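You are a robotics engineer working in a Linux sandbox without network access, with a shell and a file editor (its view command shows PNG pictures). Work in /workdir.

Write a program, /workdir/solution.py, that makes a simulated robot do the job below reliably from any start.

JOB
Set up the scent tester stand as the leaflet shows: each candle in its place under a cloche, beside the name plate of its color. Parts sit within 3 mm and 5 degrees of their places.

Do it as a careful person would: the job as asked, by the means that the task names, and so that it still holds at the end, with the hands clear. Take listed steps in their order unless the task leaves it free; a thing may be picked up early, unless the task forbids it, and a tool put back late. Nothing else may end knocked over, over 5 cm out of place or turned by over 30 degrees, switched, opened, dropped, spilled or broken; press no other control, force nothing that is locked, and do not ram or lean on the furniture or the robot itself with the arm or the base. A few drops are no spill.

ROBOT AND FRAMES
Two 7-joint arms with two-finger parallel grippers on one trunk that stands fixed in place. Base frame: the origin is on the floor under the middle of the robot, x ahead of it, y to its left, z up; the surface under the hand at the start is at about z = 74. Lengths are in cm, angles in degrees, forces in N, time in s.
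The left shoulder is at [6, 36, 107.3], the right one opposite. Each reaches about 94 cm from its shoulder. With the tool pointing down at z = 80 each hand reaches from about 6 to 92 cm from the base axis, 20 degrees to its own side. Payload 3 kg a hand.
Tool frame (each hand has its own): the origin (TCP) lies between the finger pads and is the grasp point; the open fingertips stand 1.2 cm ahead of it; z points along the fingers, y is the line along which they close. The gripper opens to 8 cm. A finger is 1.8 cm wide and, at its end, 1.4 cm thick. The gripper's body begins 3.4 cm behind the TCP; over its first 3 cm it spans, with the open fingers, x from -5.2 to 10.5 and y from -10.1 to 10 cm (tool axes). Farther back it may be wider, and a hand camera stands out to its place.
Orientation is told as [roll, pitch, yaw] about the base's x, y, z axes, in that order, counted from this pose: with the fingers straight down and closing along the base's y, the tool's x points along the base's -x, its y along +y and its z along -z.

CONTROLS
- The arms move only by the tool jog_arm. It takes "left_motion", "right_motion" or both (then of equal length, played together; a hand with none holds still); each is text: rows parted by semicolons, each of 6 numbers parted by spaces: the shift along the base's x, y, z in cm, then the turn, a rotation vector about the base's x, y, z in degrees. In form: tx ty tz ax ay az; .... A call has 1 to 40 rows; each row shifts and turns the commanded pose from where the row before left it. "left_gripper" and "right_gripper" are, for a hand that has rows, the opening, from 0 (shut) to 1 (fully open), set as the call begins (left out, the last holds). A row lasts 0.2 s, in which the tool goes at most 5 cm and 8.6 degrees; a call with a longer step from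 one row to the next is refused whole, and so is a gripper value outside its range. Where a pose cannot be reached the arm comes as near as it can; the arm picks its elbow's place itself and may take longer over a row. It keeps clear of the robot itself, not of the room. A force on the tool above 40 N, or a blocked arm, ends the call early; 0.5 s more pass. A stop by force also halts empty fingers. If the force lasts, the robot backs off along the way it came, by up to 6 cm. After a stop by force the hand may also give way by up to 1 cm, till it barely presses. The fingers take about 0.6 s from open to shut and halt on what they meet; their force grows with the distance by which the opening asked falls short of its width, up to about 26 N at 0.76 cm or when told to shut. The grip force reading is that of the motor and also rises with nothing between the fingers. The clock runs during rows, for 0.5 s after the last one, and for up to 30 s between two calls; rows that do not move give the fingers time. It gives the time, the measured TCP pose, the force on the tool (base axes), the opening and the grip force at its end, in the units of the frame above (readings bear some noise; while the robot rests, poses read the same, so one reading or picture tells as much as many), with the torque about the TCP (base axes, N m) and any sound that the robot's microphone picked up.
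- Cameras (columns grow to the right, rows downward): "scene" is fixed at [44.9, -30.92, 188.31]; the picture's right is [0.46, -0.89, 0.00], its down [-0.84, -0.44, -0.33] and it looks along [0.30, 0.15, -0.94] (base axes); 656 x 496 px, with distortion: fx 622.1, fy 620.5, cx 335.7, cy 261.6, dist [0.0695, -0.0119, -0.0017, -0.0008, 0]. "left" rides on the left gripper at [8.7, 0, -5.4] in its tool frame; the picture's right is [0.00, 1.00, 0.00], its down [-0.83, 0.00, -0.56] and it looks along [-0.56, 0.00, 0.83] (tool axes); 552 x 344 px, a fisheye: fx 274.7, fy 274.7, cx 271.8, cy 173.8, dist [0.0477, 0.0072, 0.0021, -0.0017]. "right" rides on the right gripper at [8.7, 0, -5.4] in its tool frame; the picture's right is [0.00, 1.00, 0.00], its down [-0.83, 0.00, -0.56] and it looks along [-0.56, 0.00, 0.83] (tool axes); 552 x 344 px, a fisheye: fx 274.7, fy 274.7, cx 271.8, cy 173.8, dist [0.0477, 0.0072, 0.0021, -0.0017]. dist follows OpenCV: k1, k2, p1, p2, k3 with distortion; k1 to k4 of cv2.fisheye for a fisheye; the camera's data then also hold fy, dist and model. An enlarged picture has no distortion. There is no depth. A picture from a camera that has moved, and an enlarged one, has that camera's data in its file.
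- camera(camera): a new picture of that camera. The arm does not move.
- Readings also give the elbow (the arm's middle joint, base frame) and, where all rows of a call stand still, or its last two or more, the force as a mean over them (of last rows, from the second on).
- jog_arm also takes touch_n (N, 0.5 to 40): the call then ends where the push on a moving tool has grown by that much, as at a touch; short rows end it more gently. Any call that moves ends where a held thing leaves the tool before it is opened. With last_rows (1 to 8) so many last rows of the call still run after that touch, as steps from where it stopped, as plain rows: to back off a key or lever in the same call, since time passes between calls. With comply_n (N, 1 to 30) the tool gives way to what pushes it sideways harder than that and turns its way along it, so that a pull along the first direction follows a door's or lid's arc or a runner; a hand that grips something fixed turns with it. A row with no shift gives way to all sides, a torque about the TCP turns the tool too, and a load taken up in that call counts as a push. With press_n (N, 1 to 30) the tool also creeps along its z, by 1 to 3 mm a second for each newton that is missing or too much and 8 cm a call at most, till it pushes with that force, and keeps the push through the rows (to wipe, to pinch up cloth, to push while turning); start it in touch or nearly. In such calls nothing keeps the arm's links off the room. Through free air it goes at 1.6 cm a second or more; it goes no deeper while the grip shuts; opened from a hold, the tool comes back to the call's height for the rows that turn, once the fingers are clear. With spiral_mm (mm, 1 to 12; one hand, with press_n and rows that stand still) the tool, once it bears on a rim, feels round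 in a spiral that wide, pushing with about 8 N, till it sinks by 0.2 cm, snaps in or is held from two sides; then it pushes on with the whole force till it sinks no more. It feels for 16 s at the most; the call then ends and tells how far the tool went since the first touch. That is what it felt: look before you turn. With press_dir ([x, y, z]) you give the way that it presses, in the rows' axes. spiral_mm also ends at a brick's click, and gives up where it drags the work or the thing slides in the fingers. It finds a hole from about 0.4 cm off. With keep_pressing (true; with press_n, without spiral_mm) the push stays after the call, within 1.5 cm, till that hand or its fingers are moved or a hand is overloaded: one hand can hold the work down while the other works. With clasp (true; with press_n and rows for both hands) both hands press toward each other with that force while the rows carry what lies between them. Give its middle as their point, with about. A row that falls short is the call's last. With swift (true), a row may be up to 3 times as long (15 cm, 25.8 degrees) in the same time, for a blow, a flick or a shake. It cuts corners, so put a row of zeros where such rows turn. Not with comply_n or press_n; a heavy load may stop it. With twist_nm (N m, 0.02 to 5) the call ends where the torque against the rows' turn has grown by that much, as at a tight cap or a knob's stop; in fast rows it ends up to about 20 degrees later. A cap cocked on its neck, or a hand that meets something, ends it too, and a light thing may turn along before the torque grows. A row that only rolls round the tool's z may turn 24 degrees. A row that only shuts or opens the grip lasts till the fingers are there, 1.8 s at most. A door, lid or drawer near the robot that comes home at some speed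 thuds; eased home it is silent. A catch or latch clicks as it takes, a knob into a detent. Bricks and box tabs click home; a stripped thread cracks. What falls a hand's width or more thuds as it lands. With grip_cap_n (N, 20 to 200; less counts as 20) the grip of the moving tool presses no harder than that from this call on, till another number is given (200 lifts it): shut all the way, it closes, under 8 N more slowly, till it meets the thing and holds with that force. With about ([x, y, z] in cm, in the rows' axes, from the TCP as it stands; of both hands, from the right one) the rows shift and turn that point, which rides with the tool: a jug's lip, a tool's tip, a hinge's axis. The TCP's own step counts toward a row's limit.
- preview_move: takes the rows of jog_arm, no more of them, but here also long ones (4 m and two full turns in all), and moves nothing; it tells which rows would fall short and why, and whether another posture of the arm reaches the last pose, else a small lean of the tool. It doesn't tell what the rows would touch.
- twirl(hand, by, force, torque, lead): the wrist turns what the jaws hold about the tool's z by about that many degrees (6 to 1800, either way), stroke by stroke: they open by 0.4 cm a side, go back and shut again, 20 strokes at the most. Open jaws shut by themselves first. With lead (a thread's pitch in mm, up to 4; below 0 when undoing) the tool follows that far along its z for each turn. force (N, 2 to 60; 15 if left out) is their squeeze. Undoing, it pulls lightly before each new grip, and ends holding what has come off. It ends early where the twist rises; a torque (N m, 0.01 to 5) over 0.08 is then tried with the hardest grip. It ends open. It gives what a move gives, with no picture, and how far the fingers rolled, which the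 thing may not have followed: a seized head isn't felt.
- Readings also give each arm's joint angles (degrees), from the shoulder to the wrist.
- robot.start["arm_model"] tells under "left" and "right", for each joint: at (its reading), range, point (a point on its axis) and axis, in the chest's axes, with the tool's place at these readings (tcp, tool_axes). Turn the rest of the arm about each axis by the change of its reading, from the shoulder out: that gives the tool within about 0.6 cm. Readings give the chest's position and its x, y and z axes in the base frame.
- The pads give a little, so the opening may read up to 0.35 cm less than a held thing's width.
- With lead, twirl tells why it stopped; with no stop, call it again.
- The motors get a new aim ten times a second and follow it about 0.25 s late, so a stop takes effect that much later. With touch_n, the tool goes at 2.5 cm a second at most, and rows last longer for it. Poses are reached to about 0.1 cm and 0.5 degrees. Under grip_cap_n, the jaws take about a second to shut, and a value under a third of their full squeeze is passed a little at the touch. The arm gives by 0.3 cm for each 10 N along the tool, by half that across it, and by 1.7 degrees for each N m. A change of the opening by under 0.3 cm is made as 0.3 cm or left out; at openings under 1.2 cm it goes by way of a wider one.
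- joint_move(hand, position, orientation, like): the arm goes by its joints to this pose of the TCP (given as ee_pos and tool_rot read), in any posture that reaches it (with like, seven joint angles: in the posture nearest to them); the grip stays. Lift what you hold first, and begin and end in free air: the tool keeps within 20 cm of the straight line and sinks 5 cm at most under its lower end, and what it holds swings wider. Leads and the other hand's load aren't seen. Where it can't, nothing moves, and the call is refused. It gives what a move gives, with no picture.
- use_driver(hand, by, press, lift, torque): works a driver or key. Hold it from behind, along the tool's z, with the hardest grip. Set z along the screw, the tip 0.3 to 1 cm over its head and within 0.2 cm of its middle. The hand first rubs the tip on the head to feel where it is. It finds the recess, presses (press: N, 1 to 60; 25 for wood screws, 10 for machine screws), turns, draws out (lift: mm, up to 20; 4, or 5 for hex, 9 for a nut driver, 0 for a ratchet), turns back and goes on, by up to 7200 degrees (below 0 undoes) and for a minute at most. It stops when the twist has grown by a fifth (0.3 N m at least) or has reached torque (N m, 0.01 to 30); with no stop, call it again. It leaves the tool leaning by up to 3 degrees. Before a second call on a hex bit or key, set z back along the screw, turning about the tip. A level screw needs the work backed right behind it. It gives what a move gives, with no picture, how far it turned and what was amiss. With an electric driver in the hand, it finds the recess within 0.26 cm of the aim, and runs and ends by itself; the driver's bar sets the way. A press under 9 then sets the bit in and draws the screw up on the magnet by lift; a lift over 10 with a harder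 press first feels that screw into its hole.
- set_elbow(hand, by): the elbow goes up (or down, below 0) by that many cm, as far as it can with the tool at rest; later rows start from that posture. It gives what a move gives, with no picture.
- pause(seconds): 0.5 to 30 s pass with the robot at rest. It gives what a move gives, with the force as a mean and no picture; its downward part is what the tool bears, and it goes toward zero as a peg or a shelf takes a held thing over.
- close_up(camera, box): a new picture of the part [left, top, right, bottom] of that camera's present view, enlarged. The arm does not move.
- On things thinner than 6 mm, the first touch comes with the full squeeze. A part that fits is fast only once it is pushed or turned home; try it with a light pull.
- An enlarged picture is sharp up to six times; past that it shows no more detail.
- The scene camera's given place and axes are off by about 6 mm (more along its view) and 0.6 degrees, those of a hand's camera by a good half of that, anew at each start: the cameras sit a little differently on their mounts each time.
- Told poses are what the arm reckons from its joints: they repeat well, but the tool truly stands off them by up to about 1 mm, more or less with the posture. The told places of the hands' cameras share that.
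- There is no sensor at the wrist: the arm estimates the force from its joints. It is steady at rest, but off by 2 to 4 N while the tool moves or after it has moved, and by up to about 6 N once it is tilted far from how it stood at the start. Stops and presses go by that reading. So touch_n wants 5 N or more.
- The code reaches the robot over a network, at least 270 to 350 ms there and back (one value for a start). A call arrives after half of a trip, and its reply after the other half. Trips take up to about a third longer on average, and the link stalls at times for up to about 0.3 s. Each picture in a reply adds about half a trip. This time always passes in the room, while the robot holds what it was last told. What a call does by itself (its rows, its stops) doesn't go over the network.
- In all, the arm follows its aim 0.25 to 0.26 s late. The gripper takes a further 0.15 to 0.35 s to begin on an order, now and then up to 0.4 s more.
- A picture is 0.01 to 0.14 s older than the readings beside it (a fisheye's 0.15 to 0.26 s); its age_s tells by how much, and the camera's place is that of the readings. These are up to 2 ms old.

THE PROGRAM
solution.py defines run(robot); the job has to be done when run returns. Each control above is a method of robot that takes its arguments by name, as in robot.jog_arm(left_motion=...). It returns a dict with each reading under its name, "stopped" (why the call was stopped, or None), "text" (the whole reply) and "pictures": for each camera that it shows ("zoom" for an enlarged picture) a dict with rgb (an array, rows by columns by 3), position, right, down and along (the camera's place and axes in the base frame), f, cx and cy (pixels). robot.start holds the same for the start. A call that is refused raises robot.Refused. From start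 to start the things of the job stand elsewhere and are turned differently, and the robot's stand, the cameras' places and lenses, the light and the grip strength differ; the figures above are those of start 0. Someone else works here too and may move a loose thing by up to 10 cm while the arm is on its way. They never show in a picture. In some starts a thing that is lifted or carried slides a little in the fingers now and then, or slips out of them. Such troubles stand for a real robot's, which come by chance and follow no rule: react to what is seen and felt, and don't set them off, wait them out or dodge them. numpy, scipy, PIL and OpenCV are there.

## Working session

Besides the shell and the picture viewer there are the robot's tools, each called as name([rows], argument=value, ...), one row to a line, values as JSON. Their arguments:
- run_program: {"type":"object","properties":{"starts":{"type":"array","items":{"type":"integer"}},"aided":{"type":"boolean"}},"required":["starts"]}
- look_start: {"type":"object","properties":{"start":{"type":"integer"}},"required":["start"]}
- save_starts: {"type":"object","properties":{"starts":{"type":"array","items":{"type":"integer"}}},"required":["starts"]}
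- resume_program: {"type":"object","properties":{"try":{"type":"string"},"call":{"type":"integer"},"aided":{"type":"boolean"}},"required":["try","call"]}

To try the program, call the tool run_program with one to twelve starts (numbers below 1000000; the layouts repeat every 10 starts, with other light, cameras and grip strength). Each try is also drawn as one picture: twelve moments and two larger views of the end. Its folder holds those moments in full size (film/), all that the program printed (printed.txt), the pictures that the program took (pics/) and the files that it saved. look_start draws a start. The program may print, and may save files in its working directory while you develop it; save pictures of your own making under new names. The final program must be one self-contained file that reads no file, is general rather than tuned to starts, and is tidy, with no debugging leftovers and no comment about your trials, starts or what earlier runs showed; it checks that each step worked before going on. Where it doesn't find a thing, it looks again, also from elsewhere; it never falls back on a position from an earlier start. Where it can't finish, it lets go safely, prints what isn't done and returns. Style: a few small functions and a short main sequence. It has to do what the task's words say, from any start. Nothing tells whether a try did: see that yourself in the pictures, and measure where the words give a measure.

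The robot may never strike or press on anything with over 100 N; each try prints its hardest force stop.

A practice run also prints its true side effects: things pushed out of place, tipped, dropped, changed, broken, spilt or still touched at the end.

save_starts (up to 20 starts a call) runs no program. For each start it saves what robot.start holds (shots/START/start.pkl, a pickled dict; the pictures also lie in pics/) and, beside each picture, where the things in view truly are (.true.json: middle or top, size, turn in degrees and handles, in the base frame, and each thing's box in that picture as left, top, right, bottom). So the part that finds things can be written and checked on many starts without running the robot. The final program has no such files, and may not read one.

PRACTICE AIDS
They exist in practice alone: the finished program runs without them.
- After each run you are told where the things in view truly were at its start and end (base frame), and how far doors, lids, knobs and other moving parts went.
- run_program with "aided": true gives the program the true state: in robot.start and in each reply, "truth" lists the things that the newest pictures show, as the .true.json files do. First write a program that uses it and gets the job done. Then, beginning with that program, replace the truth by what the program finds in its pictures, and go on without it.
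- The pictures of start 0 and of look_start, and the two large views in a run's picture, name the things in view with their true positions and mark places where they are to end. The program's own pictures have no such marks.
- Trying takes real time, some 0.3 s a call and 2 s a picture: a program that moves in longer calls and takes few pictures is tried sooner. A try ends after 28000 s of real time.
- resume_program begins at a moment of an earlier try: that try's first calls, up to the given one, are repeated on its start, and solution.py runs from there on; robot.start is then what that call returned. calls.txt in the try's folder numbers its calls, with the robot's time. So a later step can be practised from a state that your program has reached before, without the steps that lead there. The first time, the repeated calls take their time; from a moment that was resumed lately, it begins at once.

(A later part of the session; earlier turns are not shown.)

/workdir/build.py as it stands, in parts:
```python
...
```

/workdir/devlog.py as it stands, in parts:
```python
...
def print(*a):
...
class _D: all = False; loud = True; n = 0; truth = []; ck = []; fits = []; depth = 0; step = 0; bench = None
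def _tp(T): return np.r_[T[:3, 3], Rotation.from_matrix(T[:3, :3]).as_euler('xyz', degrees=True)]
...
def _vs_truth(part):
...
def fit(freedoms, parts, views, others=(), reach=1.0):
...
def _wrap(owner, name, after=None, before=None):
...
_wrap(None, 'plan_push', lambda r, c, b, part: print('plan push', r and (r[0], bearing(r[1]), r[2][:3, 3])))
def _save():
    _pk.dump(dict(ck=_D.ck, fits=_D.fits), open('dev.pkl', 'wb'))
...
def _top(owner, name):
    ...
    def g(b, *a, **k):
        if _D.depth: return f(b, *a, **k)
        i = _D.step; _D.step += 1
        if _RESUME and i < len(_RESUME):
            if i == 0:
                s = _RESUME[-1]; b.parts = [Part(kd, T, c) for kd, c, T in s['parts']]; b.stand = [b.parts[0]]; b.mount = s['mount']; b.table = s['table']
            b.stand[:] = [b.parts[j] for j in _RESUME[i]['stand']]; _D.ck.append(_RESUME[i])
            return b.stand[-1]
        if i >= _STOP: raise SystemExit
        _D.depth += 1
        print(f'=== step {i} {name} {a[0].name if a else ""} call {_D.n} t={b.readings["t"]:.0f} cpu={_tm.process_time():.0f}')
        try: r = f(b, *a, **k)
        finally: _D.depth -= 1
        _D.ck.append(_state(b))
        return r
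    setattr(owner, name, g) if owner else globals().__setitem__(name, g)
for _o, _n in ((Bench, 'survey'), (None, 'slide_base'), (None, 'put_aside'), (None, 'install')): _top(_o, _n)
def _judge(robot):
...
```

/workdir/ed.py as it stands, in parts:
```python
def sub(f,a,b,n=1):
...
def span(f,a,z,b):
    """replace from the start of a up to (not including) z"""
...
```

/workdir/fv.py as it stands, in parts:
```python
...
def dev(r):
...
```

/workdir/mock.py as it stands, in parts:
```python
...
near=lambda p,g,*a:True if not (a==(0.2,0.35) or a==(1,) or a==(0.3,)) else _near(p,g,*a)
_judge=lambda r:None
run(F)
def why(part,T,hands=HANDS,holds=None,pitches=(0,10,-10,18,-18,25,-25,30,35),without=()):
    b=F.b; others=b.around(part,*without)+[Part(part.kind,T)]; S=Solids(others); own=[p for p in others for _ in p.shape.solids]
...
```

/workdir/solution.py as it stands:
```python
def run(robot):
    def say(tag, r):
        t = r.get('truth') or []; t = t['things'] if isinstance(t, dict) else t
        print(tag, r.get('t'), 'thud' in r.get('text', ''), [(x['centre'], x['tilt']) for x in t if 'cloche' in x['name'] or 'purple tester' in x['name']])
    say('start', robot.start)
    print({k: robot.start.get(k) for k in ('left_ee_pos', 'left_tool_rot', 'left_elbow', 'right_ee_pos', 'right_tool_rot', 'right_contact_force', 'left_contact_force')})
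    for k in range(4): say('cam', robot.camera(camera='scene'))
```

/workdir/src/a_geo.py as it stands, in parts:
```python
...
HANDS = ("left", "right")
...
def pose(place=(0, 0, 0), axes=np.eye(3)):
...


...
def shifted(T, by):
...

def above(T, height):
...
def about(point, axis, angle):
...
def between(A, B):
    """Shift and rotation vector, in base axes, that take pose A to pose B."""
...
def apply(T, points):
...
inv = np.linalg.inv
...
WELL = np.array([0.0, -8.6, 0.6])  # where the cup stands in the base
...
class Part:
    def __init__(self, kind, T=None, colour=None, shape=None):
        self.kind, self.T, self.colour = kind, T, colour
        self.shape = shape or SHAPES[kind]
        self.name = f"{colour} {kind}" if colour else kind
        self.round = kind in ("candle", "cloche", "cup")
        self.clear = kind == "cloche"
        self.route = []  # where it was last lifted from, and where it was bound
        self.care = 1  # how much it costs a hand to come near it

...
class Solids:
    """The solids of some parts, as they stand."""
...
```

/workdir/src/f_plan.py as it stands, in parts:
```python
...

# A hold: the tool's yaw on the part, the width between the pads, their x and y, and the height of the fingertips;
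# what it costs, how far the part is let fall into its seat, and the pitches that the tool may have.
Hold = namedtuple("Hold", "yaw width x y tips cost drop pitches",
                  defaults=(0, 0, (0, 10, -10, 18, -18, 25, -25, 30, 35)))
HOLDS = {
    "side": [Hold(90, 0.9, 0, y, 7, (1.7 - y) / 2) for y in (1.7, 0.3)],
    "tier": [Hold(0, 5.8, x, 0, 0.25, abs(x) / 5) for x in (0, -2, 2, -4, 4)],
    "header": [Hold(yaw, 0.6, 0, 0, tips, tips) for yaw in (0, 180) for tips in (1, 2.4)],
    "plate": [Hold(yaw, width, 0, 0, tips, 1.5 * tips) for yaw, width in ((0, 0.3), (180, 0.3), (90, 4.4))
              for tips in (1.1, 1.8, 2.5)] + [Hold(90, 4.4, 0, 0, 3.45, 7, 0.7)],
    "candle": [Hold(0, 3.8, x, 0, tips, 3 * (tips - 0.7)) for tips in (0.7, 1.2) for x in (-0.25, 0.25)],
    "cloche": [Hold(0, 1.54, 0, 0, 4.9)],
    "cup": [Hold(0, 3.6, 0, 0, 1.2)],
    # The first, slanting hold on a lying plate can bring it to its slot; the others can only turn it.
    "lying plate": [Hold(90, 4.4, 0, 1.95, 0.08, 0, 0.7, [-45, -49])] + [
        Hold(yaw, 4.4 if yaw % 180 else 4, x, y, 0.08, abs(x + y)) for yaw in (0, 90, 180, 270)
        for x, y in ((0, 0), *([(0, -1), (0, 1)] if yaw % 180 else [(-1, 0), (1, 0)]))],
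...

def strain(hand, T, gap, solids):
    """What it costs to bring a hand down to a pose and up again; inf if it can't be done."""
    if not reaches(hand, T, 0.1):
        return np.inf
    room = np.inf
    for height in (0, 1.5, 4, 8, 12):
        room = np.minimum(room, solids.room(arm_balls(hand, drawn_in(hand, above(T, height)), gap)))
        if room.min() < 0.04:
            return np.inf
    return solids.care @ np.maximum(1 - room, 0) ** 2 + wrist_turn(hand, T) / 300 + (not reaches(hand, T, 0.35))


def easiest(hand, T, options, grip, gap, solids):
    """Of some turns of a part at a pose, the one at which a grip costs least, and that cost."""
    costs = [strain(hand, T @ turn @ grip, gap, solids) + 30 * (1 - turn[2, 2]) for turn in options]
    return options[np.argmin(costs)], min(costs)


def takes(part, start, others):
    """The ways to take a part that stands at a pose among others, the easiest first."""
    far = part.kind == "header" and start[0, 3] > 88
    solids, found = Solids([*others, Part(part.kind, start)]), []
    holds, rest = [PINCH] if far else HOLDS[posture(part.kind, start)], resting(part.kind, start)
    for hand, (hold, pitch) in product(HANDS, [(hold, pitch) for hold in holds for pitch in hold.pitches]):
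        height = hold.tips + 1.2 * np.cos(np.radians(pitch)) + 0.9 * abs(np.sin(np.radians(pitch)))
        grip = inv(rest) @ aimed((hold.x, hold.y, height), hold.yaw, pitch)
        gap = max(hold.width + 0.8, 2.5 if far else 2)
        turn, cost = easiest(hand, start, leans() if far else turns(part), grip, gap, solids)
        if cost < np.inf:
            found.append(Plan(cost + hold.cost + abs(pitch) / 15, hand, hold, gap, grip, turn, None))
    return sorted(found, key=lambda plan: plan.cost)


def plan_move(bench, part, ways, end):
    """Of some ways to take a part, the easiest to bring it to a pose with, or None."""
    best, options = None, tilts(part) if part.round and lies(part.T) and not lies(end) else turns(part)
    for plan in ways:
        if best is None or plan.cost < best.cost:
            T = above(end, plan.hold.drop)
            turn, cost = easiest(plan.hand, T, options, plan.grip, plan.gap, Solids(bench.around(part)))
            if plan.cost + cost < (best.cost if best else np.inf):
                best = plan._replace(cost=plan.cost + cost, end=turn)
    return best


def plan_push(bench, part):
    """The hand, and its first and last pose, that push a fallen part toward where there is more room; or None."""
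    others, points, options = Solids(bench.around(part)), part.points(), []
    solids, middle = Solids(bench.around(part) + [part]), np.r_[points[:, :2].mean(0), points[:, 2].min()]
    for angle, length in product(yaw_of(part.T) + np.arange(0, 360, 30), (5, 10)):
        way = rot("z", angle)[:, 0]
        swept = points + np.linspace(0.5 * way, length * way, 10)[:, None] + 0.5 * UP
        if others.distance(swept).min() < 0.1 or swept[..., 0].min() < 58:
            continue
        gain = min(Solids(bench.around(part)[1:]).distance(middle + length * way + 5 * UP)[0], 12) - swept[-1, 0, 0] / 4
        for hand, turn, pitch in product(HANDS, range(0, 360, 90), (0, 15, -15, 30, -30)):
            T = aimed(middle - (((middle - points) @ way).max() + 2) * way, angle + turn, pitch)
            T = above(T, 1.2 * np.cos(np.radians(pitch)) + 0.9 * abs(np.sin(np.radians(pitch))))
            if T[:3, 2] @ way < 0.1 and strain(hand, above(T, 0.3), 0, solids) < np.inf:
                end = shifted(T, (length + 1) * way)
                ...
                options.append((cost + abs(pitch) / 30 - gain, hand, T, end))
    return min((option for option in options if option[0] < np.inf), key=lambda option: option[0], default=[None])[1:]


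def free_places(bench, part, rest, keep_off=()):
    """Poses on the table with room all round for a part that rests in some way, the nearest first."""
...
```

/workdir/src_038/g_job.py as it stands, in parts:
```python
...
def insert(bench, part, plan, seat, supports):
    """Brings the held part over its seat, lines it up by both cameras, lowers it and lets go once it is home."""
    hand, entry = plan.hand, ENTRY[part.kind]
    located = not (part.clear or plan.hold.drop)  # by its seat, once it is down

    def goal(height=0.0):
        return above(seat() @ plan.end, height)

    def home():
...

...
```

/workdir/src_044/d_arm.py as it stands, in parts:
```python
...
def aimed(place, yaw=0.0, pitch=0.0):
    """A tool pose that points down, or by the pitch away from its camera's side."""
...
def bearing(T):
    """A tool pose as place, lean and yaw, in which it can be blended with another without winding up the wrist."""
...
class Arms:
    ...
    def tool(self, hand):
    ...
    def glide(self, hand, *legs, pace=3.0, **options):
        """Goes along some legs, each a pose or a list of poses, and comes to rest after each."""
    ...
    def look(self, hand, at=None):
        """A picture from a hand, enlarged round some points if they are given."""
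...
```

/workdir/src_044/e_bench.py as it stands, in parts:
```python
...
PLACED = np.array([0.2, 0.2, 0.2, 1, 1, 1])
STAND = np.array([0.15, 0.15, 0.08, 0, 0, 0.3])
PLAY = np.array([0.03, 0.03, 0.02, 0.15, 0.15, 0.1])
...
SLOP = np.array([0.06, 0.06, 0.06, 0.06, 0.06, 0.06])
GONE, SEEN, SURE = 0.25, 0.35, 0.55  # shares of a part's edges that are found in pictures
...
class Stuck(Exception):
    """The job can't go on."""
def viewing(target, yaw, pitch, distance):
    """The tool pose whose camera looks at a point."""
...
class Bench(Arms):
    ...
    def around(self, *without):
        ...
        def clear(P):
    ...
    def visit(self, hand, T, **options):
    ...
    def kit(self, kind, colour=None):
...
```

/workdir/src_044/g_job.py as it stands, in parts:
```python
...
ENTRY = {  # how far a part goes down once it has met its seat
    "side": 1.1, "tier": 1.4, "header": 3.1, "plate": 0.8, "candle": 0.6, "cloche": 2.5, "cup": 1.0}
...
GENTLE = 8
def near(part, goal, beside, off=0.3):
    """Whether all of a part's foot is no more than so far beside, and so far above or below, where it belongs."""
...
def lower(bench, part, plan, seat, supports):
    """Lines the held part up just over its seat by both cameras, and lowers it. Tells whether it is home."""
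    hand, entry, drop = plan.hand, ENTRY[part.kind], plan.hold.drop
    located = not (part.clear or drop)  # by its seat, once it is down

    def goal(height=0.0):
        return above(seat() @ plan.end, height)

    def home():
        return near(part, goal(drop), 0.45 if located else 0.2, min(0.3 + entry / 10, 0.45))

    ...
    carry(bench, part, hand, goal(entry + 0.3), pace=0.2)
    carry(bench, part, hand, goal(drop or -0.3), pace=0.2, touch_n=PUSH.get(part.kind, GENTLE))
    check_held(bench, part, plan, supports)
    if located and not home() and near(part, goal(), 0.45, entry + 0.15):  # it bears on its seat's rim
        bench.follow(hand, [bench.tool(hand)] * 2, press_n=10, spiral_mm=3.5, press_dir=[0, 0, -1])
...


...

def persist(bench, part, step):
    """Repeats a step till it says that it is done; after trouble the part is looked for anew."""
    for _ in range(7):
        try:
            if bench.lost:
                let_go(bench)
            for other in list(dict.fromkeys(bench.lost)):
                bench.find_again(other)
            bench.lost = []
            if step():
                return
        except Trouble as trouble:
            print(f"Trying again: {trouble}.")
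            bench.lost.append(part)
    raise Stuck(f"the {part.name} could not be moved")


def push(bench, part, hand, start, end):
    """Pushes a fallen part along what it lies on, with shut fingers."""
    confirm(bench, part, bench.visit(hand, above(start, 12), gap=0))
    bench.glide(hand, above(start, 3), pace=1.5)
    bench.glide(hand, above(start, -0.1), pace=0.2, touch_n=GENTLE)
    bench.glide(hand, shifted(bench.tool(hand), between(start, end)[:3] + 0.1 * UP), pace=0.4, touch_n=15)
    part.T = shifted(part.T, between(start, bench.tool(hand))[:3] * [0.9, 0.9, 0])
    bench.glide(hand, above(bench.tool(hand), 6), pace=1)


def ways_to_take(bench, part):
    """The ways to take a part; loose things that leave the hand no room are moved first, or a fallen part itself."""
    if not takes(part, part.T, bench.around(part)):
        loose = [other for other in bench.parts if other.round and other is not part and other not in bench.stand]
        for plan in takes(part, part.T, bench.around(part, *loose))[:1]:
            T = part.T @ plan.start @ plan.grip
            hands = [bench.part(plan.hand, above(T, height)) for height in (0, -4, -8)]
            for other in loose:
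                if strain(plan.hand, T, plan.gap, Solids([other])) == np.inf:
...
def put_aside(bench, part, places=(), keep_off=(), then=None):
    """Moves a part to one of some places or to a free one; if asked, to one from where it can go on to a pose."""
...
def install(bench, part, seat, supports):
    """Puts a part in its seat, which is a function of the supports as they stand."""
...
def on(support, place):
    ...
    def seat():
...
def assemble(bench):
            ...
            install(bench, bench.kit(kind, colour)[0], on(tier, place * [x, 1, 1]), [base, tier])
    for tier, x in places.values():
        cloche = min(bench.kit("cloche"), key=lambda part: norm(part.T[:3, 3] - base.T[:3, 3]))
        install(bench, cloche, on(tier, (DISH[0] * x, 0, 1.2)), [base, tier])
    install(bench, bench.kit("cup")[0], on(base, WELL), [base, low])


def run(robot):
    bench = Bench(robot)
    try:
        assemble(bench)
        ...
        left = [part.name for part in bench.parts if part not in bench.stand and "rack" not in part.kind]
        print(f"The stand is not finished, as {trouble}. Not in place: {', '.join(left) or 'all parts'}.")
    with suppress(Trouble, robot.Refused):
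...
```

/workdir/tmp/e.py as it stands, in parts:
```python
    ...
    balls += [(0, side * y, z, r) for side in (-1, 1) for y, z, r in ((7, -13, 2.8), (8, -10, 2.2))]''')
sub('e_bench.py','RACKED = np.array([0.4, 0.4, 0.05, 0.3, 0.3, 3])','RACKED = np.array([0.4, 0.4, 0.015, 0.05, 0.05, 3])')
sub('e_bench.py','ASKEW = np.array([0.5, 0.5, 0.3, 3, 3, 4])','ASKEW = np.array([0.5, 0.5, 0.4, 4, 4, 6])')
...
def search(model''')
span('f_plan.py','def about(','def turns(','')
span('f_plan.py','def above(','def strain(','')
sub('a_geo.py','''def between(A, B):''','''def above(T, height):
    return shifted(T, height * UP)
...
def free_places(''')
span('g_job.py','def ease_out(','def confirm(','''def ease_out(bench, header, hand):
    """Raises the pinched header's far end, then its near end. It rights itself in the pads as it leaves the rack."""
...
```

```bash
cd /workdir && python - <<'EOF'
from ed import *
span('f_plan.py','# A hold:','    "side": [','''# A hold: the tool's yaw on the part, the width between the pads, their x and y, and the height of the fingertips;
# what it costs, and the pitches that the tool may have.
Hold = namedtuple("Hold", "yaw width x y tips cost pitches", defaults=(0, (0, 10, -10, 18, -18, 25, -25, 30, 35)))
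HOLDS = {
''')
span('f_plan.py','    "plate": [Hold(yaw, width','    "cloche": [Hold','''    "plate": [Hold(yaw, width, 0, 0, tips, 1.5 * tips) for yaw, width in ((0, 0.3), (180, 0.3), (90, 4.4))
              for tips in (1.1, 1.8, 2.4)],
    "candle": [Hold(0, 3.8, -0.25, 0, 0.7), Hold(0, 3.8, -0.25, 0, 1.2, 1.5)],
''')
span('f_plan.py','    # The first, slanting','        Hold(yaw, 4.4 if','''    # The first, slanting holds on a lying plate can bring it to its slot; the others can only turn it.
    "lying plate": [Hold(90, 4.4, 0, y, 0.08, y, [-45, -49]) for y in (0, 1, 1.95)] + [
''')
sub('f_plan.py','''def strain(hand''','''def rolls():
    """A plate with one corner in its slot, from where it falls home. So a finger stays above the next plate."""
    return [pose((-0.1 * x, 0, 0.3)) @ about((2.2 * x, 0, 0), "y", 15 * x) for x in (-1, 1)]


def fingers_at(x, y, tips, yaw, pitch):
    """The tool pose whose fingertips come down to some height."""
    return aimed((x, y, tips + 1.2 * np.cos(np.radians(pitch)) + 0.9 * abs(np.sin(np.radians(pitch)))), yaw, pitch)


def strain(hand''')
sub('f_plan.py','''+ 30 * (1 - turn[2, 2]) for turn''','''+ 30 * (1 - turn[2, 2]) + 2 * turn[2, 3] for turn''')
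sub('f_plan.py','''        height = hold.tips + 1.2 * np.cos(np.radians(pitch)) + 0.9 * abs(np.sin(np.radians(pitch)))
        grip = inv(rest) @ aimed((hold.x, hold.y, height), hold.yaw, pitch)
''','''        grip = inv(rest) @ fingers_at(hold.x, hold.y, hold.tips, hold.yaw, pitch)
''')
sub('f_plan.py','''    for plan in ways:
        if best is None or plan.cost < best.cost:
            T = above(end, plan.hold.drop)
            turn, cost = easiest(plan.hand, T, options,''','''    if part.kind == "plate" and end[2, 3] > bench.table + 3:
        options += rolls()
    for plan in ways:
        if best is None or plan.cost < best.cost:
            turn, cost = easiest(plan.hand, end, options,''')
sub('f_plan.py','''            T = aimed(middle - (((middle - points) @ way).max() + 2) * way, angle + turn, pitch)
            T = above(T, 1.2 * np.cos(np.radians(pitch)) + 0.9 * abs(np.sin(np.radians(pitch))))
''','''            T = fingers_at(*middle - (((middle - points) @ way).max() + 2) * way, angle + turn, pitch)
''')
sub('f_plan.py','''def free_places(''','''def plan_nudge(bench, plate, seat):
    """The hand, and its first and last pose, that bring a plate that leans in its slot upright; or nothing."""
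    way, options = -np.sign(plate.T[:3, 2] @ seat[:3, 1]) * seat[:3, 1], []
    for hand, yaw, pitch, tips in product(HANDS, (90, 270), (0, 10, -10, 18, -18, 25, -25), (3.2, 3.5)):
        T = seat @ fingers_at(0, 0, tips, yaw, pitch)
        rim = apply(T, list(product((-0.9, 0.9), [0], np.linspace(-1, 1.2, 23)))) - seat[:3, 3]
        end = shifted(T, -((rim[rim[:, 2] < 4] @ way).max() + 0.15) * way)
        start = shifted(end, -1.1 * way)
        cost = sum(strain(hand, P, 0, Solids(bench.around(plate))) for P in (start, end))
        options.append((cost + strain(hand, start, 0, Solids([plate])) + 3 * tips, hand, start, end))
    return cheapest(options)


def free_places(''')
sub('f_plan.py','''    return min((option for option in options if option[0] < np.inf), key=lambda option: option[0], default=[None])[1:]
''','''    return cheapest(options)
''')
sub('f_plan.py','''def plan_push(bench, part):
    """The hand, and its first and last pose, that push a fallen part toward where there is more room; or None."""''','''def cheapest(options):
    """What follows the lowest cost in some options; nothing if none can be done."""
    return min((option for option in options if option[0] < np.inf), key=lambda option: option[0], default=[])[1:]


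def plan_push(bench, part):
    """The hand, and its first and last pose, that push a fallen part toward where there is more room; or nothing."""''')

span('g_job.py','    hand, entry, drop = plan.hand','    def goal(height','''    hand, entry = plan.hand, ENTRY[part.kind]
    located = not part.clear and plan.end[2, 3] == 0  # by its seat, once it is down

''')
sub('g_job.py','near(part, goal(drop), 0.45','near(part, goal(), 0.45')
sub('g_job.py','goal(drop or -0.3)','goal(-0.3 if located else -0.15 * part.clear)')
sub('g_job.py','''    persist(bench, part, step)
    bench.stand.append(part)
    return part
''','''    persist(bench, part, step)
    bench.stand.append(part)
    part.seat, part.supports, part.care = seat, supports, 3 if part.kind == "plate" else 1
    return part


def faults(bench, parts):
    """Looks at some placed parts, and gives those that are gone or out of place, and the plates that lean."""
    shares = bench.look_over(parts)
    amiss = [part for part in parts if shares[part] < GONE or not near(part, part.seat(), 0.35, 0.5)]
    plates = [part for part in parts if part.kind == "plate" and part not in amiss]
    return amiss, [plate for plate in plates if abs(plate.T[:3, 2] @ plate.seat()[:3, 1]) > np.radians(3.7)]


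def nudge(bench, hand, start, end):
    bench.visit(hand, above(start, 10), gap=0)
    if bench.glide(hand, above(start, 2), pace=1.5) and bench.glide(hand, start, pace=0.3, touch_n=GENTLE):
        bench.glide(hand, end, end, start, pace=0.15)
    bench.glide(hand, above(bench.tool(hand), 8), pace=1)


def inspect(bench, *kinds):
    """Puts right the placed parts of some kinds that have been disturbed since. Gives those that still are."""
    parts = [part for part in bench.stand if part.kind in kinds]
    for rounds_left in (2, 1, 0):
        amiss, leaning = faults(bench, parts)
        if not (rounds_left and amiss + leaning):
            return amiss + leaning
        for way in filter(None, (plan_nudge(bench, plate, plate.seat()) for plate in leaning)):
            nudge(bench, *way)
        for part in amiss:
            bench.stand.remove(part)
            bench.lost.append(part)
            install(bench, part, part.seat, part.supports)
''')
sub('g_job.py','''    for tier, x in places.values():
        cloche''','''    inspect(bench, "plate", "candle")
    for tier, x in places.values():
        cloche''')
sub('g_job.py','''    install(bench, bench.kit("cup")[0], on(base, WELL), [base, low])
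''','''    install(bench, bench.kit("cup")[0], on(base, WELL), [base, low])
    for part in inspect(bench, "plate", "cloche"):
        bench.stand.remove(part)
    if len(bench.stand) < len(bench.parts) - 3:
        raise Stuck("not all parts stay as they are put")
''')
sub('a_geo.py','''        self.care = 1''','''        self.seat = self.supports = None  # once it is in place: where it belongs, and on what
        self.care = 1''')
sub('e_bench.py','''STAND = np''','''SLOTTED = np.array([0.08, 0.04, 0.05, 4, 1, 0.5])
STAND = np''')
s=open('/workdir/src/e_bench.py').read()
s+='''
    def look_over(self, parts):
        """Fits the frame, and then some parts in place on it, to pictures from both sides. Gives their shares."""
        base, frame = self.stand[0], [part for part in self.stand if part.kind in ("base", "side", "tier")]
        points, views = np.concatenate([part.points() for part in parts]), []
        for hand, yaw in zip(HANDS, (-60, 60)):
            self.visit(hand, viewing(points.mean(0), yaw, 15, 30), gap=8)
            views.append(self.look(hand, points))
        freedoms = [(self.stand, STAND, base.T)] + [([view], SLOP) for view in views]
        fit(freedoms + [([part], PLAY) for part in frame[1:]], frame, views, self.around(*frame), 1.5)
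        shares = {}
        for part in parts:
            part.T, spread = part.seat(), SLOTTED if part.kind == "plate" else PLACED
            shares |= fit([([part], spread)], [part], views, [p for p in self.around(part) if not p.clear], 0.8)
        return shares
'''
open('/workdir/src/e_bench.py','w').write(s)
EOF
grep -n "drop\|hold\[" src/*.py devlog.py mock.py; grep -E "^===|^plan (yellow|pink) plate" runs/044_start257/log.txt | sed 's/  */ /g' | cut -c1-220
```

```text
devlog.py:67:    if r: print(f'plan {part.name} ->{end[:3, 3]}', r and f'{r.hand} cost {r.cost:.2f} {tuple(round(float(x), 2) for x in r.hold[:7])} tool0 {bearing(start @ r.start @ r.grip)} tool1 {bearing(end @ r.end @ r.grip)}', f'{_tm.process_time() - t0:.1f}s')
=== step 0 survey call 0 t=0 cpu=0
=== step 1 slide_base base call 35 t=86 cpu=139
=== step 2 put_aside header call 46 t=156 cpu=139
=== step 3 install side call 60 t=201 cpu=158
=== step 4 install side call 85 t=291 cpu=160
=== step 5 install tier call 108 t=348 cpu=161
=== step 6 install tier call 132 t=412 cpu=164
=== step 7 install header call 156 t=476 cpu=168
=== step 8 install green plate call 179 t=536 cpu=170
=== step 9 install purple plate call 203 t=597 cpu=172
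=== step 10 install pink plate call 229 t=659 cpu=174
plan pink plate ->[ 70.81 -21.96 83.67] left cost 6.34 (90.0, 4.4, 0.0, 0.0, 2.5, 3.75, 0.0) tool0 [ 84.49 7.19 78.48 -0. -29.99 2.77] tool1 [ 70.81 -21.95 87.66 -0.2 -29.99 -1.25] 0.0s
=== step 11 install yellow plate call 252 t=716 cpu=176
plan yellow plate ->[ 70.87 -16.45 83.74] left cost 9.37 (90.0, 4.4, 0.0, 0.0, 3.45, 7.0, 0.7) tool0 [ 79.41 7.26 79.37 0.01 -17.99 2.24] tool1 [ 70.87 -16.45 88.61 0.03 -18.03 -1.27] 0.1s
=== step 12 install green candle call 275 t=772 cpu=179
=== step 13 install purple candle call 301 t=847 cpu=193
=== step 14 install pink candle call 324 t=914 cpu=206
=== step 15 install yellow candle call 353 t=989 cpu=215
=== step 16 install cloche call 376 t=1048 cpu=222
=== step 17 install cloche call 402 t=1116 cpu=226
=== step 18 install cloche call 426 t=1180 cpu=230
=== step 19 install cloche call 449 t=1243 cpu=235
=== step 20 install cup call 472 t=1306 cpu=240
```

```bash
cd /workdir && python - <<'EOF'
from ed import *
sub('g_job.py','''    for part in inspect(bench, "plate", "cloche"):
        bench.stand.remove(part)
    if len(bench.stand) < len(bench.parts) - 3:
        raise Stuck("not all parts stay as they are put")
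''','''    disturbed = inspect(bench, "plate", "cloche")
    if disturbed:
        raise Stuck(f"the {' and the '.join(part.name for part in disturbed)} could not be set right")
''')
sub('g_job.py','''        print(f"The stand is not finished, as {trouble}. Not in place: {', '.join(left) or 'all parts'}.")''','''        print(f"The stand is not finished, as {trouble}." + f" Still to be placed: {', '.join(left)}." * bool(left))''')
s=open('devlog.py').read()
s=s.replace("r.hold[:7]","r.hold[:6]")
s=s.replace("""            return b.stand[-1]
""","""            if name == 'install': p = b.stand[-1]; p.seat, p.supports, p.care = a[1], a[2], 3 if p.kind == 'plate' else 1
            return b.stand[-1]
""")
s=s.replace("""{a[0].name if a else ""}""","""{getattr(a[0], "name", a) if a else ""}""")
s=s.replace("(None, 'install')): _top","(None, 'install'), (None, 'inspect')): _top")
s=s.replace("def _save():","""def _log_look(r, c, b, parts):
    for p in parts: print(f'  #{_D.n} f{len(_D.fits) - len(parts) + parts.index(p)} look {p.name} off {_tp(inv(p.seat()) @ p.T)} sh {r[p]:.2f}' + _vs_truth(p))
_wrap(Bench, 'look_over', _log_look)
_wrap(None, 'plan_nudge', lambda r, c, b, part, seat: print('Nudge', part.name, r and (r[0], bearing(r[1]), r[2][:3, 3])))
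def _save():""")
open('devlog.py','w').write(s)
s=open('mock.py').read()
s=s.replace("_judge=lambda r:None","_judge=lambda r:None\nfaults=lambda b,parts:(b.look_over(parts),([],[p for p in parts if p.kind=='plate' and not hasattr(p,'n'+str(len(b.stand))) and not setattr(p,'n'+str(len(b.stand)),1) and not setattr(p,'T',p.seat()@about((0,0,0),'x',7*(-1)**(n+len(b.stand)//19)))is not None]))[1]\nfit=lambda f,parts,*a:dict.fromkeys(parts,1)")
s=s.replace("and not setattr(p,'T',p.seat()@about((0,0,0),'x',7*(-1)**(n+len(b.stand)//19)))is not None","and not setattr(p,'T',p.seat()@about((0,0,0),'x',7*(-1)**n))")
open('mock.py','w').write(s)
EOF
sh mk.sh 0 7; for n in 0 7; do grep -E "plate ->|Nudge|!" /tmp/mock$n/log.txt | sed 's/  */ /g' | cut -c1-200; done
```

```text
--- 0: Nudge pink plate ('right', array([ 68.15, -16.71,  88.16,   0.  , -25.  ,   0.  ]), array([ 69.25, -16.71,  88.16]))
Nudge yellow plate ('right', array([ 68.15, -11.11,  88.16,   0.  , -25.  ,   0.  ]), array([ 69.25, -11.11,  88.16]))
The stand is set up. 
--- 7: Nudge pink plate ('right', array([ 72.49, -21.85,  88.56,   0.  , -25.  ,   0.  ]), array([ 71.39, -21.85,  88.56]))
Nudge yellow plate ('right', array([ 72.49, -16.25,  88.56,   0.  , -25.  ,   0.  ]), array([ 71.39, -16.25,  88.56]))
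The stand is set up. 
 !near right (np.float64(-0.3999621217046098), 'base', array([ 62.5, -13.4, 76.2]))
plan green plate ->[ 64. -16.71 78.69] left cost 4.83 (90.0, 4.4, 0.0, 0.0, 1.1, 1.65) tool0 [ 84.29 5.25 76.91 -0. -18. -0.69] tool1 [ 64. -16.71 81.21 -0. -18. 0. ] 0.1s
plan purple plate ->[ 64. -11.11 78.69] left cost 4.57 (0.0, 0.3, 0.0, 0.0, 1.8, 2.7) tool0 [ 79.54 5.68 77.53 0. -10. -89.8 ] tool1 [ 64. -11.11 81.83 -0. -10. -90. ] 0.3s
plan pink plate ->[ 70.72 -16.71 83.49] left cost 3.97 (90.0, 4.4, 0.0, 0.0, 1.1, 1.65) tool0 [ 84.7 12.23 76.91 -0. -18. -0.57] tool1 [ 70.72 -16.71 86.01 -0. -18. 0. ] 0.1s
plan yellow plate ->[ 70.72 -11.11 83.49] left cost 9.12 (90.0, 4.4, 0.0, 0.0, 2.4, 3.6) tool0 [ 79.57 12.41 78.21 -0. -18. -0.79] tool1 [ 70.72 -10.14 88.05 -15.24 -17.58 2.39] 0.3s
Nudge green plate ('right', array([ 61.52, -16.71, 83.31, -0. , -18. , 0. ]), array([ 62.62, -16.71, 83.31]))
Nudge purple plate ('right', array([ 61.52, -11.11, 83.31, -0. , -18. , 0. ]), array([ 62.62, -11.11, 83.31]))
Nudge pink plate ('right', array([ 68.15, -16.71, 88.16, 0. , -25. , 0. ]), array([ 69.25, -16.71, 88.16]))
Nudge yellow plate ('right', array([ 68.15, -11.11, 88.16, 0. , -25. , 0. ]), array([ 69.25, -11.11, 88.16]))
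Nudge green plate ('right', array([ 61.52, -16.71, 83.31, -0. , -18. , 0. ]), array([ 62.62, -16.71, 83.31]))
Nudge purple plate ('right', array([ 61.52, -11.11, 83.31, -0. , -18. , 0. ]), array([ 62.62, -11.11, 83.31]))
Nudge pink plate ('right', array([ 68.15, -16.71, 88.16, 0. , -25. , 0. ]), array([ 69.25, -16.71, 88.16]))
Nudge yellow plate ('right', array([ 68.15, -11.11, 88.16, 0. , -25. , 0. ]), array([ 69.25, -11.11, 88.16]))
 !near right (np.float64(-0.4000345781982361), 'base', array([ 65.3, -19.1, 76.3]))
plan green plate ->[ 64. -21.85 78.79] left cost 6.50 (90.0, 4.4, 0.0, 0.0, 1.8, 2.7) tool0 [ 84.3 0.24 77.76 0. -25. 0.12] tool1 [ 64. -21.85 82.06 0. -25. 0. ] 0.0s
plan purple plate ->[ 64. -16.25 78.79] left cost 5.09 (0.0, 0.3, 0.0, 0.0, 1.8, 2.7) tool0 [ 79.42 0.59 77.71 0. -18. -90.44] tool1 [ 64. -16.25 82.01 0. -18. -90. ] 0.2s
plan pink plate ->[ 70.72 -21.85 83.59] left cost 5.61 (90.0, 4.4, 0.0, 0.0, 1.1, 1.65) tool0 [ 84.61 7.24 77.09 0. -35. -0.62] tool1 [ 70.72 -21.85 86.19 0. -35. 0. ] 0.1s
plan yellow plate ->[ 70.72 -16.25 83.59] left cost 9.14 (90.0, 4.4, 0.0, 0.0, 2.4, 3.6) tool0 [ 79.03 6.97 78.31 -0. -18. -0.77] tool1 [ 70.72 -15.29 88.15 -15.24 -17.58 2.39] 0.3s
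Nudge green plate ('right', array([ 66.07, -21.85, 83.33, 0. , -10. , 0. ]), array([ 64.97, -21.85, 83.33]))
Nudge purple plate ('right', array([ 66.07, -16.25, 83.33, 0. , -10. , 0. ]), array([ 64.97, -16.25, 83.33]))
Nudge pink plate ('right', array([ 72.62, -21.85, 88.26, 0. , -25. , 0. ]), array([ 71.52, -21.85, 88.26]))
Nudge yellow plate ('right', array([ 72.62, -16.25, 88.26, 0. , -25. , 0. ]), array([ 71.52, -16.25, 88.26]))
Nudge green plate ('right', array([ 66.07, -21.85, 83.33, 0. , -10. , 0. ]), array([ 64.97, -21.85, 83.33]))
Nudge purple plate ('right', array([ 66.07, -16.25, 83.33, 0. , -10. , 0. ]), array([ 64.97, -16.25, 83.33]))
Nudge pink plate ('right', array([ 72.49, -21.85, 88.56, 0. , -25. , 0. ]), array([ 71.39, -21.85, 88.56]))
Nudge yellow plate ('right', array([ 72.49, -16.25, 88.56, 0. , -25. , 0. ]), array([ 71.39, -16.25, 88.56]))
```

```bash
cd /workdir && cat > x3.py <<'EOF'

_inspect0 = inspect
def inspect(b, *kinds):
    if 'candle' in kinds:
        for p, s in zip([p for p in b.stand if p.kind == 'plate'], (1, -1, -1, 1)):
            p.T = p.seat() @ about((0, 0, 0), 'x', s)
            hand, start, end = plan_nudge(b, p, p.seat())
            nudge(b, hand, start, shifted(end, 0.42 * between(start, end)[:3] / 1.1)); p.T = p.seat()
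    else:
        c = [p for p in b.stand if p.clear][1]; b.stand.remove(c); put_aside(b, c); b.stand.append(c); c.T = c.seat()
    return _inspect0(b, *kinds)
EOF
python build.py resume=044_start257:11 extra=x3.py
```

```text
/workdir/runs/044_start257 call 252
```

resume_program(try="044_start257", call=252, aided=true)

```text
start 257: the program ran to its end; ended at 2124 s after 442 calls; force stops 0; side effects: none; picture: runs/047_start257/film.png
truly, at the start (base frame, cm): walnut stand base middle [74.7, -19.0, 74.8], turned -90.0 degrees; stepped side middle [75.4, -54.3, 83.5], turned -90.0 degrees; stepped side middle [75.4, -60.7, 83.5], turned -90.0 degrees; tester tier middle [74.4, 15.2, 74.6], turned 0.0 degrees; tester tier middle [74.6, 32.4, 74.6], turned -146.0 degrees; header board middle [90.9, -19.0, 76.9], turned -90.0 degrees; purple tester candle middle [64.8, 8.3, 75.2], turned -91.0 degrees; glass cloche middle [60.0, -38.5, 77.2], turned 99.0 degrees; purple name plate middle [79.3, 0.5, 76.6], turned -90.0 degrees; green tester candle middle [59.3, 6.4, 75.2], turned 176.0 degrees; glass cloche middle [59.9, -48.6, 77.2], turned -177.0 degrees; green name plate middle [84.5, 0.5, 76.6], turned -90.0 degrees; yellow tester candle middle [74.5, 3.7, 75.2], turned -107.0 degrees; glass cloche middle [81.7, -38.1, 77.2], turned -95.0 degrees; yellow name plate middle [79.3, 7.1, 76.6], turned -90.0 degrees; pink tester candle middle [62.2, -0.6, 75.2], turned -39.0 degrees
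truly, at the end (base frame, cm): walnut stand base middle [66.8, -19.1, 74.8], turned -91.0 degrees; stepped side middle [69.3, -7.2, 83.5], turned -91.0 degrees; stepped side middle [68.7, -31.2, 83.5], turned -91.0 degrees; tester tier middle [64.0, -19.1, 79.1], turned -91.0 degrees; tester tier middle [70.8, -19.2, 83.9], turned 89.0 degrees; header board middle [75.5, -19.4, 91.7], turned -91.0 degrees; glass cloche middle [63.8, -27.4, 82.9], turned 106.0 degrees; purple name plate middle [64.1, -16.3, 80.9], turned -91.0 degrees; glass cloche middle [71.0, -10.9, 87.7], turned -153.0 degrees; green name plate middle [63.9, -21.9, 80.9], turned -91.0 degrees; glass cloche middle [64.2, -10.9, 82.9], turned -104.0 degrees; yellow name plate middle [70.8, -16.4, 85.7], turned -91.0 degrees; glass cloche middle [70.6, -27.5, 87.7], turned 90.0 degrees; pink name plate middle [70.7, -22.0, 85.7], turned -91.0 degrees; coffee bean pot middle [58.2, -18.9, 76.1], turned -82.0 degrees
Nudge green plate ('right', array([ 61.9 , -21.79,  83.56,  -0.12,   9.64,  -1.36]), array([ 63.  , -21.81,  83.57]))
Nudge purple plate ('right', array([ 66.08, -16.28,  83.66,  -0.12, -18.36,  -1.33]), array([ 64.98, -16.26,  83.65]))
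Nudge pink plate ('right', array([ 72.67, -21.95,  88.47,  -0.19, -25.33,  -1.34]), array([ 71.57, -21.93,  88.46]))
Nudge yellow plate ('right', array([ 68.33, -16.25,  88.43,  -0.19, -25.33,  -1.34]), array([ 69.43, -16.27,  88.43]))
Nudge green plate ('right', array([ 65.98, -21.87,  83.59,  -0.1 , -18.51,  -1.18]), array([ 64.88, -21.85,  83.58]))
Nudge purple plate ('right', array([ 61.64, -16.18,  83.54,  -0.1 , -18.51,  -1.18]), array([ 62.74, -16.2 ,  83.55]))
Nudge pink plate ('right', array([ 68.17, -21.84,  88.38,  -0.04, -25.35,  -1.32]), array([ 69.27, -21.87,  88.39]))
Nudge yellow plate ('right', array([ 72.77, -16.35,  88.4 ,  -0.04, -25.35,  -1.32]), array([ 71.67, -16.32,  88.4 ]))
Trying again: there was no room to take the cloche.
The stand is set up.
END worst [(0.18, 'header', 0), (0.17, 'cloche', 0), (0.15, 'cloche', 0)] 13 tilt 0
```

```bash
cd /workdir && sed -n '1,/step 12/p' runs/047_start257/log.txt | grep -v " q " | sed 's/  */ /g' | cut -c1-210; grep -E "look |Trying|FOUND|STOP|SOUND" runs/047_start257/log.txt | sed 's/  */ /g' | cut -c1-170
```

```text
=== step 11 install yellow plate call 254 t=717 cpu=17
 err False [ 8.54 23.71 -9.24 -0.02 0.04 3.51]
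plan yellow plate ->[ 70.87 -16.45 83.74] left cost 9.15 (90.0, 4.4, 0.0, 0.0, 2.4, 3.6) tool0 [ 79.41 7.26 78.32 0.01 -17.99 2.24] tool1 [ 70.89 -15.49 88.3 -15.22 -17.61 1.11] 0.4s
 #257 f0 refit yellow plate at [ 79.42 7.18 74.5 -0.02 0.01 -89.6 ] moved [ 0.01 -0.08 -1.84] sh 0.60 dT=[ 0.12 0.08 -0.1 ] dyaw=0.4 tilt=0
 err True [ 0.01 -0.08 0. 0. 0. -1.84]
 #259 jog l [79.41, 7.14, 78.3] F [-0.2, 0.1, 2.4] gap 5.15 0.1
 #260 jog l [79.41, 7.14, 78.3] F [-0.1, 0.1, 2.4] gap 4.36 19.3
 #262 f1 measure yellow plate at [ 79.47 7.22 78.66 -0.07 -0.06 -89.67] moved [ 0.01 0.02 0.19 0.04 0.17 -0.24] sh 0.76 gap 4.36 dT=[0.17 0.12 0.06] dyaw=0.3 tilt=0
 way yellow plate foot z [ 5 5 5 7 13 14 15 15 14] 0.5s
 view yellow plate right eye [ 9. -16. 29.] [ 76. -24. 110. 0. -10. 120.]
 #266 f2 measure yellow plate at [ 70.74 -16.52 87.96 -0.82 -15.02 -91.54] moved [-0.11 -0.02 -0.01 -0.15 0.52 -0. ] sh 0.72 0.56 0.71 gap 4.36 dT=[0.09 0.1 0.09] dyaw=0.5 tilt=15
 #267 jog l [70.94, -15.49, 89.38] F [-0.8, -0.5, 2.4] gap 4.36 18.7
 #269 f3 measure yellow plate at [ 70.87 -16.43 85.85 0.3 -14.74 -91.54] moved [ 0.01 -0. -0.03 0.2 -0.39 -0.21] sh 0.73 0.55 0.72 gap 4.36 dT=[0.07 0.08 0.09] dyaw=0.5 tilt=15
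 err True [-0.05 -0.02 -0.05 0.26 -0.24 -0.16]
 #271 jog l [70.94, -15.5, 88.07] F [0.6, -0.5, 2.6] gap 4.36 19.6
 #273 f4 measure yellow plate at [ 70.89 -16.45 84.58 0.15 -15.11 -91.47] moved [ 0.04 0.02 0.03 0.13 -0.11 0.08] sh 0.72 0.57 0.73 gap 4.36 dT=[0.09 0.07 0.11] dyaw=0.5 tilt=15
 err True [-0.03 -0.03 -0.04 -0.13 -0.06 -0.13]
 #277 f5 measure yellow plate at [ 70.84 -16.27 83.78 -0.02 0.02 -91.1 ] moved [-0.08 0.12 0.03 0.01 0.1 0.2 ] sh 0.76 0.64 0.71 gap 5.15 dT=[0.04 0.03 0.08] dyaw=-0.1 tilt=0
 err True [-0.05 0.06 0.06 -0.02 0.16 0.07]
=== step 12 install green candle call 277 t=790 cpu=20
 #294 STOP stopped in row 9 (right hand): the force on the tool changed by as much as was asked; the [63.89, -27.38, 81.35] [1.8, -0.6, 1.0]
 #317 STOP stopped in row 10 (left hand): the force on the tool changed by as much as was asked; the [64.14, -10.63, 81.27] [-0.7, -0.2, 2.0]
 #343 STOP stopped in row 10 (right hand): the force on the tool changed by as much as was asked; the [70.61, -27.52, 86.04] [-0.1, -1.1, 0.3]
 #405 f37 look green plate off [ 0.03 -0.04 0.02 -6.84 0.34 0.03] sh 0.74 dT=[0.02 0.03 0.06] dyaw=-0.2 tilt=7
 #405 f38 look purple plate off [0.03 0. 0.02 5.36 0.11 0.25] sh 0.75 dT=[0.05 0.03 0.05] dyaw=0.1 tilt=7
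 #405 f39 look pink plate off [ 0.03 -0. 0.07 6.15 0.01 0.12] sh 0.75
 #405 f40 look yellow plate off [ 0.03 -0.03 0.06 -6.57 -0.11 0.09] sh 0.66 dT=[0.09 0.06 0.08] dyaw=-0.2 tilt=7
 #405 f41 look green candle off [ 0. -0.02 0.06 -0.74 0.1 -0.03] sh 0.71 dT=[0.01 0.06 0.12] dyaw=0.0 tilt=0
 #405 f42 look purple candle off [-0.01 0.02 0.04 -0.6 0.39 -0.02] sh 0.72 dT=[0.09 0.07 0.07] dyaw=0.0 tilt=0
 #405 f43 look pink candle off [ 0.02 -0.02 0.11 -1.01 0.16 0.05] sh 0.66 dT=[0.04 0.08 0.14] dyaw=0.0 tilt=0
 #405 f44 look yellow candle off [-0.04 0.01 0.08 -1.12 0.24 0. ] sh 0.73 dT=[0.06 0.02 0.1 ] dyaw=0.0 tilt=0
 #437 f46 look green plate off [ 0.04 -0.05 0. -0.68 0.02 0.12] sh 0.78 dT=[-0.01 0.04 0.03] dyaw=-0.1 tilt=0
 #437 f47 look purple plate off [ 0.04 -0.01 0.01 -0.84 0.33 0.19] sh 0.78 dT=[0.05 0.04 0.03] dyaw=0.0 tilt=0
 #437 f48 look pink plate off [ 0.01 -0. 0.05 -0.14 0.16 0.08] sh 0.73
 #437 f49 look yellow plate off [ 0. -0.05 0.05 -0.16 0.14 0.18] sh 0.72 dT=[0.03 0.11 0.07] dyaw=-0.1 tilt=0
 #437 f50 look green candle off [ 0. -0.03 0.06 -1.08 0.09 -0.03] sh 0.72 dT=[-0.01 0.08 0.1 ] dyaw=0.0 tilt=0
 #437 f51 look purple candle off [-0. 0.02 0.05 -0.53 0.43 0. ] sh 0.71 dT=[0.08 0.08 0.06] dyaw=0.0 tilt=0
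 #437 f52 look pink candle off [ 0.02 -0.01 0.1 -1.02 -0.01 0.05] sh 0.67 dT=[0.03 0.09 0.12] dyaw=0.0 tilt=0
 #437 f53 look yellow candle off [-0.04 0.02 0.07 -1.19 0.21 0.02] sh 0.72 dT=[0.04 0.04 0.09] dyaw=0.0 tilt=0
 #547 STOP stopped in row 12 (right hand): the force on the tool changed by as much as was asked; the [58.34, -18.87, 77.12] [0.3, -1.3, 0.6]
 #565 STOP stopped in row 20 (left hand): the force on the tool changed by as much as was asked; the [65.36, 4.63, 80.26] [-0.1, -0.3, 2.2]
 #574 f92 look green plate off [ 0.03 -0.08 0.02 -0.99 0.16 -0.11] sh 0.73 dT=[0.11 0.04 0.02] dyaw=-0.3 tilt=0
 #574 f93 look purple plate off [ 0.04 -0.03 0.02 -1.01 0.28 0.17] sh 0.75 dT=[0.07 0.02 0.03] dyaw=0.0 tilt=0
 #574 f94 look pink plate off [ 0.02 -0. 0.05 -0.14 0.14 0.15] sh 0.71
 #574 f95 look yellow plate off [ 0.01 -0.05 0.04 -0.23 0.07 0.01] sh 0.71 dT=[0.07 0.1 0.06] dyaw=-0.3 tilt=0
 #574 f96 look cloche off [-0.01 0.06 0.06 0.4 0.21 -0.04] sh 0.70 dT=[0.16 0.07 0.11] dyaw=0.0 tilt=0
 #574 f97 look cloche off [-0.04 0.05 0.06 0.26 0.23 -0.05] sh 0.65 dT=[6.87 0.04 4.93] dyaw=0.0 tilt=0
 #574 f98 look cloche off [ 0.06 0.09 0.06 0.06 0.06 -0.02] sh 0.66 dT=[0.11 0.05 0.13] dyaw=0.0 tilt=0
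 #574 f99 look cloche off [ 0.53 -0.17 -0.12 1.34 0.24 -0.09] sh 0.29 dT=[-7. -0.38 -4.86] dyaw=0.0 tilt=0
 #611 FOUND cloche [ 64.78 -11.02 79.01 -120.52 0.02 -160.35] [0.27, 0.35, 0.45, 0.34, 0.36, 0.47, 0.25, 0.25, 0.33, 0.36, 0.24, 0.25, 0.13, 0.44, 0.33, 0.55, 0.67, 0.31,
Trying again: there was no room to take the cloche.
 #648 FOUND cloche [ 65.05 4.93 73.91 0.03 -0.1 -28.76] [0.62, 0.33, 0.46, 0.65, 0.35, 0.48, 0.24, 0.39, 0.32, 0.19, 0.26, 0.15, 0.46, 0.37, 0.7, 0.63, 0.34, 0.32, 0.27, 
 #660 STOP stopped in row 19 (left hand): the force on the tool changed by as much as was asked; the [65.02, 4.99, 80.03] [0.1, -0.8, 1.4]
 #692 f179 look green plate off [ 0.06 -0.09 0.03 -1.5 0.37 0. ] sh 0.75 dT=[0.09 0.03 0.01] dyaw=-0.2 tilt=0
 #692 f180 look purple plate off [ 0.08 -0.05 0.04 -1.6 0.22 0.27] sh 0.74 dT=[ 0.06 0.01 -0. ] dyaw=0.0 tilt=0
 #692 f181 look pink plate off [ 0.02 -0.01 0.05 -0.26 0.13 0.11] sh 0.71
 #692 f182 look yellow plate off [ 0. -0.04 0.04 -0.12 0.17 0.04] sh 0.71 dT=[0.05 0.1 0.06] dyaw=-0.3 tilt=0
 #692 f183 look cloche off [ 0.02 0.07 0.05 -0.01 0.49 -0. ] sh 0.70 dT=[0.14 0.06 0.1 ] dyaw=0.0 tilt=0
 #692 f184 look cloche off [-0.04 0.05 0.06 0.32 0.34 -0.05] sh 0.66 dT=[6.85 0.04 4.93] dyaw=0.0 tilt=0
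 #692 f185 look cloche off [0.06 0.09 0.05 0. 0.01 0.02] sh 0.64 dT=[0.09 0.05 0.11] dyaw=0.0 tilt=0
 #692 f186 look cloche off [ 0.14 0.03 0.08 -0.35 0.05 0.02] sh 0.70 dT=[0.07 0.06 0.06] dyaw=0.0 tilt=0
```

```bash
cd /workdir && cp -r src src_047 && cat > t24.py <<'EOF'
"""list groups of multi-view plate fits after the survey"""
from fv import *
for d in sorted(glob.glob('/workdir/runs/0[34]*')):
    r=d.split('/')[-1]
    if not glob.glob(d+'/dev.pkl') or r<'032': continue
    D=dev(r); seen={}
    n0=D['ck'][0]['n'] if D['ck'] else 0
    for i,f in enumerate(D['fits']):
        if f['n']>n0+5 and len(f['views'])>=4 and f['parts'][0][0]=='plate' and len(f['parts'])==1:
            key=(f['parts'][0][1],tuple(v[1]['call'] for v in sorted(f['views'],key=lambda v:v[1]['call'])))
            if len(f['views'])==4: seen.setdefault(key,i)
    if seen: print(r,[(k[0][:2],i,k[1][0]) for k,i in seen.items()])
    _C=None; import fv; fv._C.clear()
EOF
python t24.py
```

```text
032_start207 [('pi', 105, 263), ('ye', 118, 310)]
033_start211 [('ye', 118, 288), ('ye', 126, 327), ('ye', 135, 366), ('ye', 143, 405), ('ye', 151, 444), ('ye', 159, 483)]
034_start100 [('ye', 154, 258)]
034_start101 [('ye', 311, 510), ('ye', 333, 552), ('ye', 359, 591), ('ye', 385, 630), ('ye', 411, 665), ('ye', 434, 700), ('ye', 457, 735)]
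034_start103 [('ye', 190, 290), ('ye', 208, 332), ('ye', 226, 374), ('ye', 244, 416), ('ye', 262, 459), ('ye', 280, 502), ('ye', 298, 545)]
034_start107 [('ye', 158, 229)]
035_start223 [('gr', 102, 208), ('pu', 125, 278), ('pu', 138, 287), ('pu', 168, 323), ('pu', 198, 359), ('pu', 228, 395), ('pu', 258, 431), ('pu', 288, 467)]
035_start224 [('pu', 104, 230), ('pu', 134, 288), ('pu', 171, 324), ('pu', 208, 360), ('pu', 218, 369), ('pu', 228, 378), ('pu', 265, 414), ('pu', 302, 450), ('pi', 341, 496), ('pi', 375, 546)]
035_start226 [('pi', 127, 284), ('pi', 143, 307), ('ye', 164, 350), ('ye', 195, 397)]
035_start227 [('gr', 91, 195), ('gr', 109, 231), ('gr', 119, 240), ('gr', 129, 249), ('gr', 139, 258), ('gr', 149, 267), ('gr', 159, 276), ('ye', 185, 341), ('ye', 206, 367), ('ye', 232, 424)]
035_start229 [('gr', 96, 205), ('gr', 125, 244), ('gr', 156, 286), ('gr', 186, 325), ('gr', 216, 361), ('gr', 248, 403), ('gr', 280, 447), ('gr', 312, 489), ('gr', 344, 531), ('pu', 381, 583), ('pu', 401, 606)]
036_start230 [('pu', 122, 289), ('pi', 147, 339), ('pi', 167, 395), ('pi', 202, 412), ('pi', 212, 434)]
036_start231 [('ye', 128, 314), ('ye', 164, 332), ('ye', 173, 355)]
036_start232 [('pu', 122, 289), ('pu', 153, 364), ('pu', 184, 439), ('pu', 215, 514), ('pu', 245, 589), ('pu', 275, 664)]
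036_start234 [('pu', 121, 287)]
036_start237 [('gr', 88, 183), ('gr', 93, 192), ('gr', 98, 201), ('gr', 103, 210), ('gr', 108, 219), ('gr', 113, 228)]
036_start238 [('gr', 95, 210), ('gr', 99, 219), ('gr', 103, 228), ('gr', 107, 237), ('gr', 111, 246), ('gr', 115, 255)]
036_start239 [('pu', 141, 303), ('pu', 173, 378), ('pu', 205, 453), ('pu', 238, 531), ('pu', 270, 606), ('pu', 300, 681)]
038_start243 [('ye', 119, 282)]
044_start254 [('gr', 93, 199), ('gr', 114, 224), ('gr', 133, 263), ('gr', 166, 299), ('gr', 199, 335), ('gr', 232, 374), ('gr', 265, 410), ('gr', 298, 449)]
044_start261 [('ye', 117, 277)]
```

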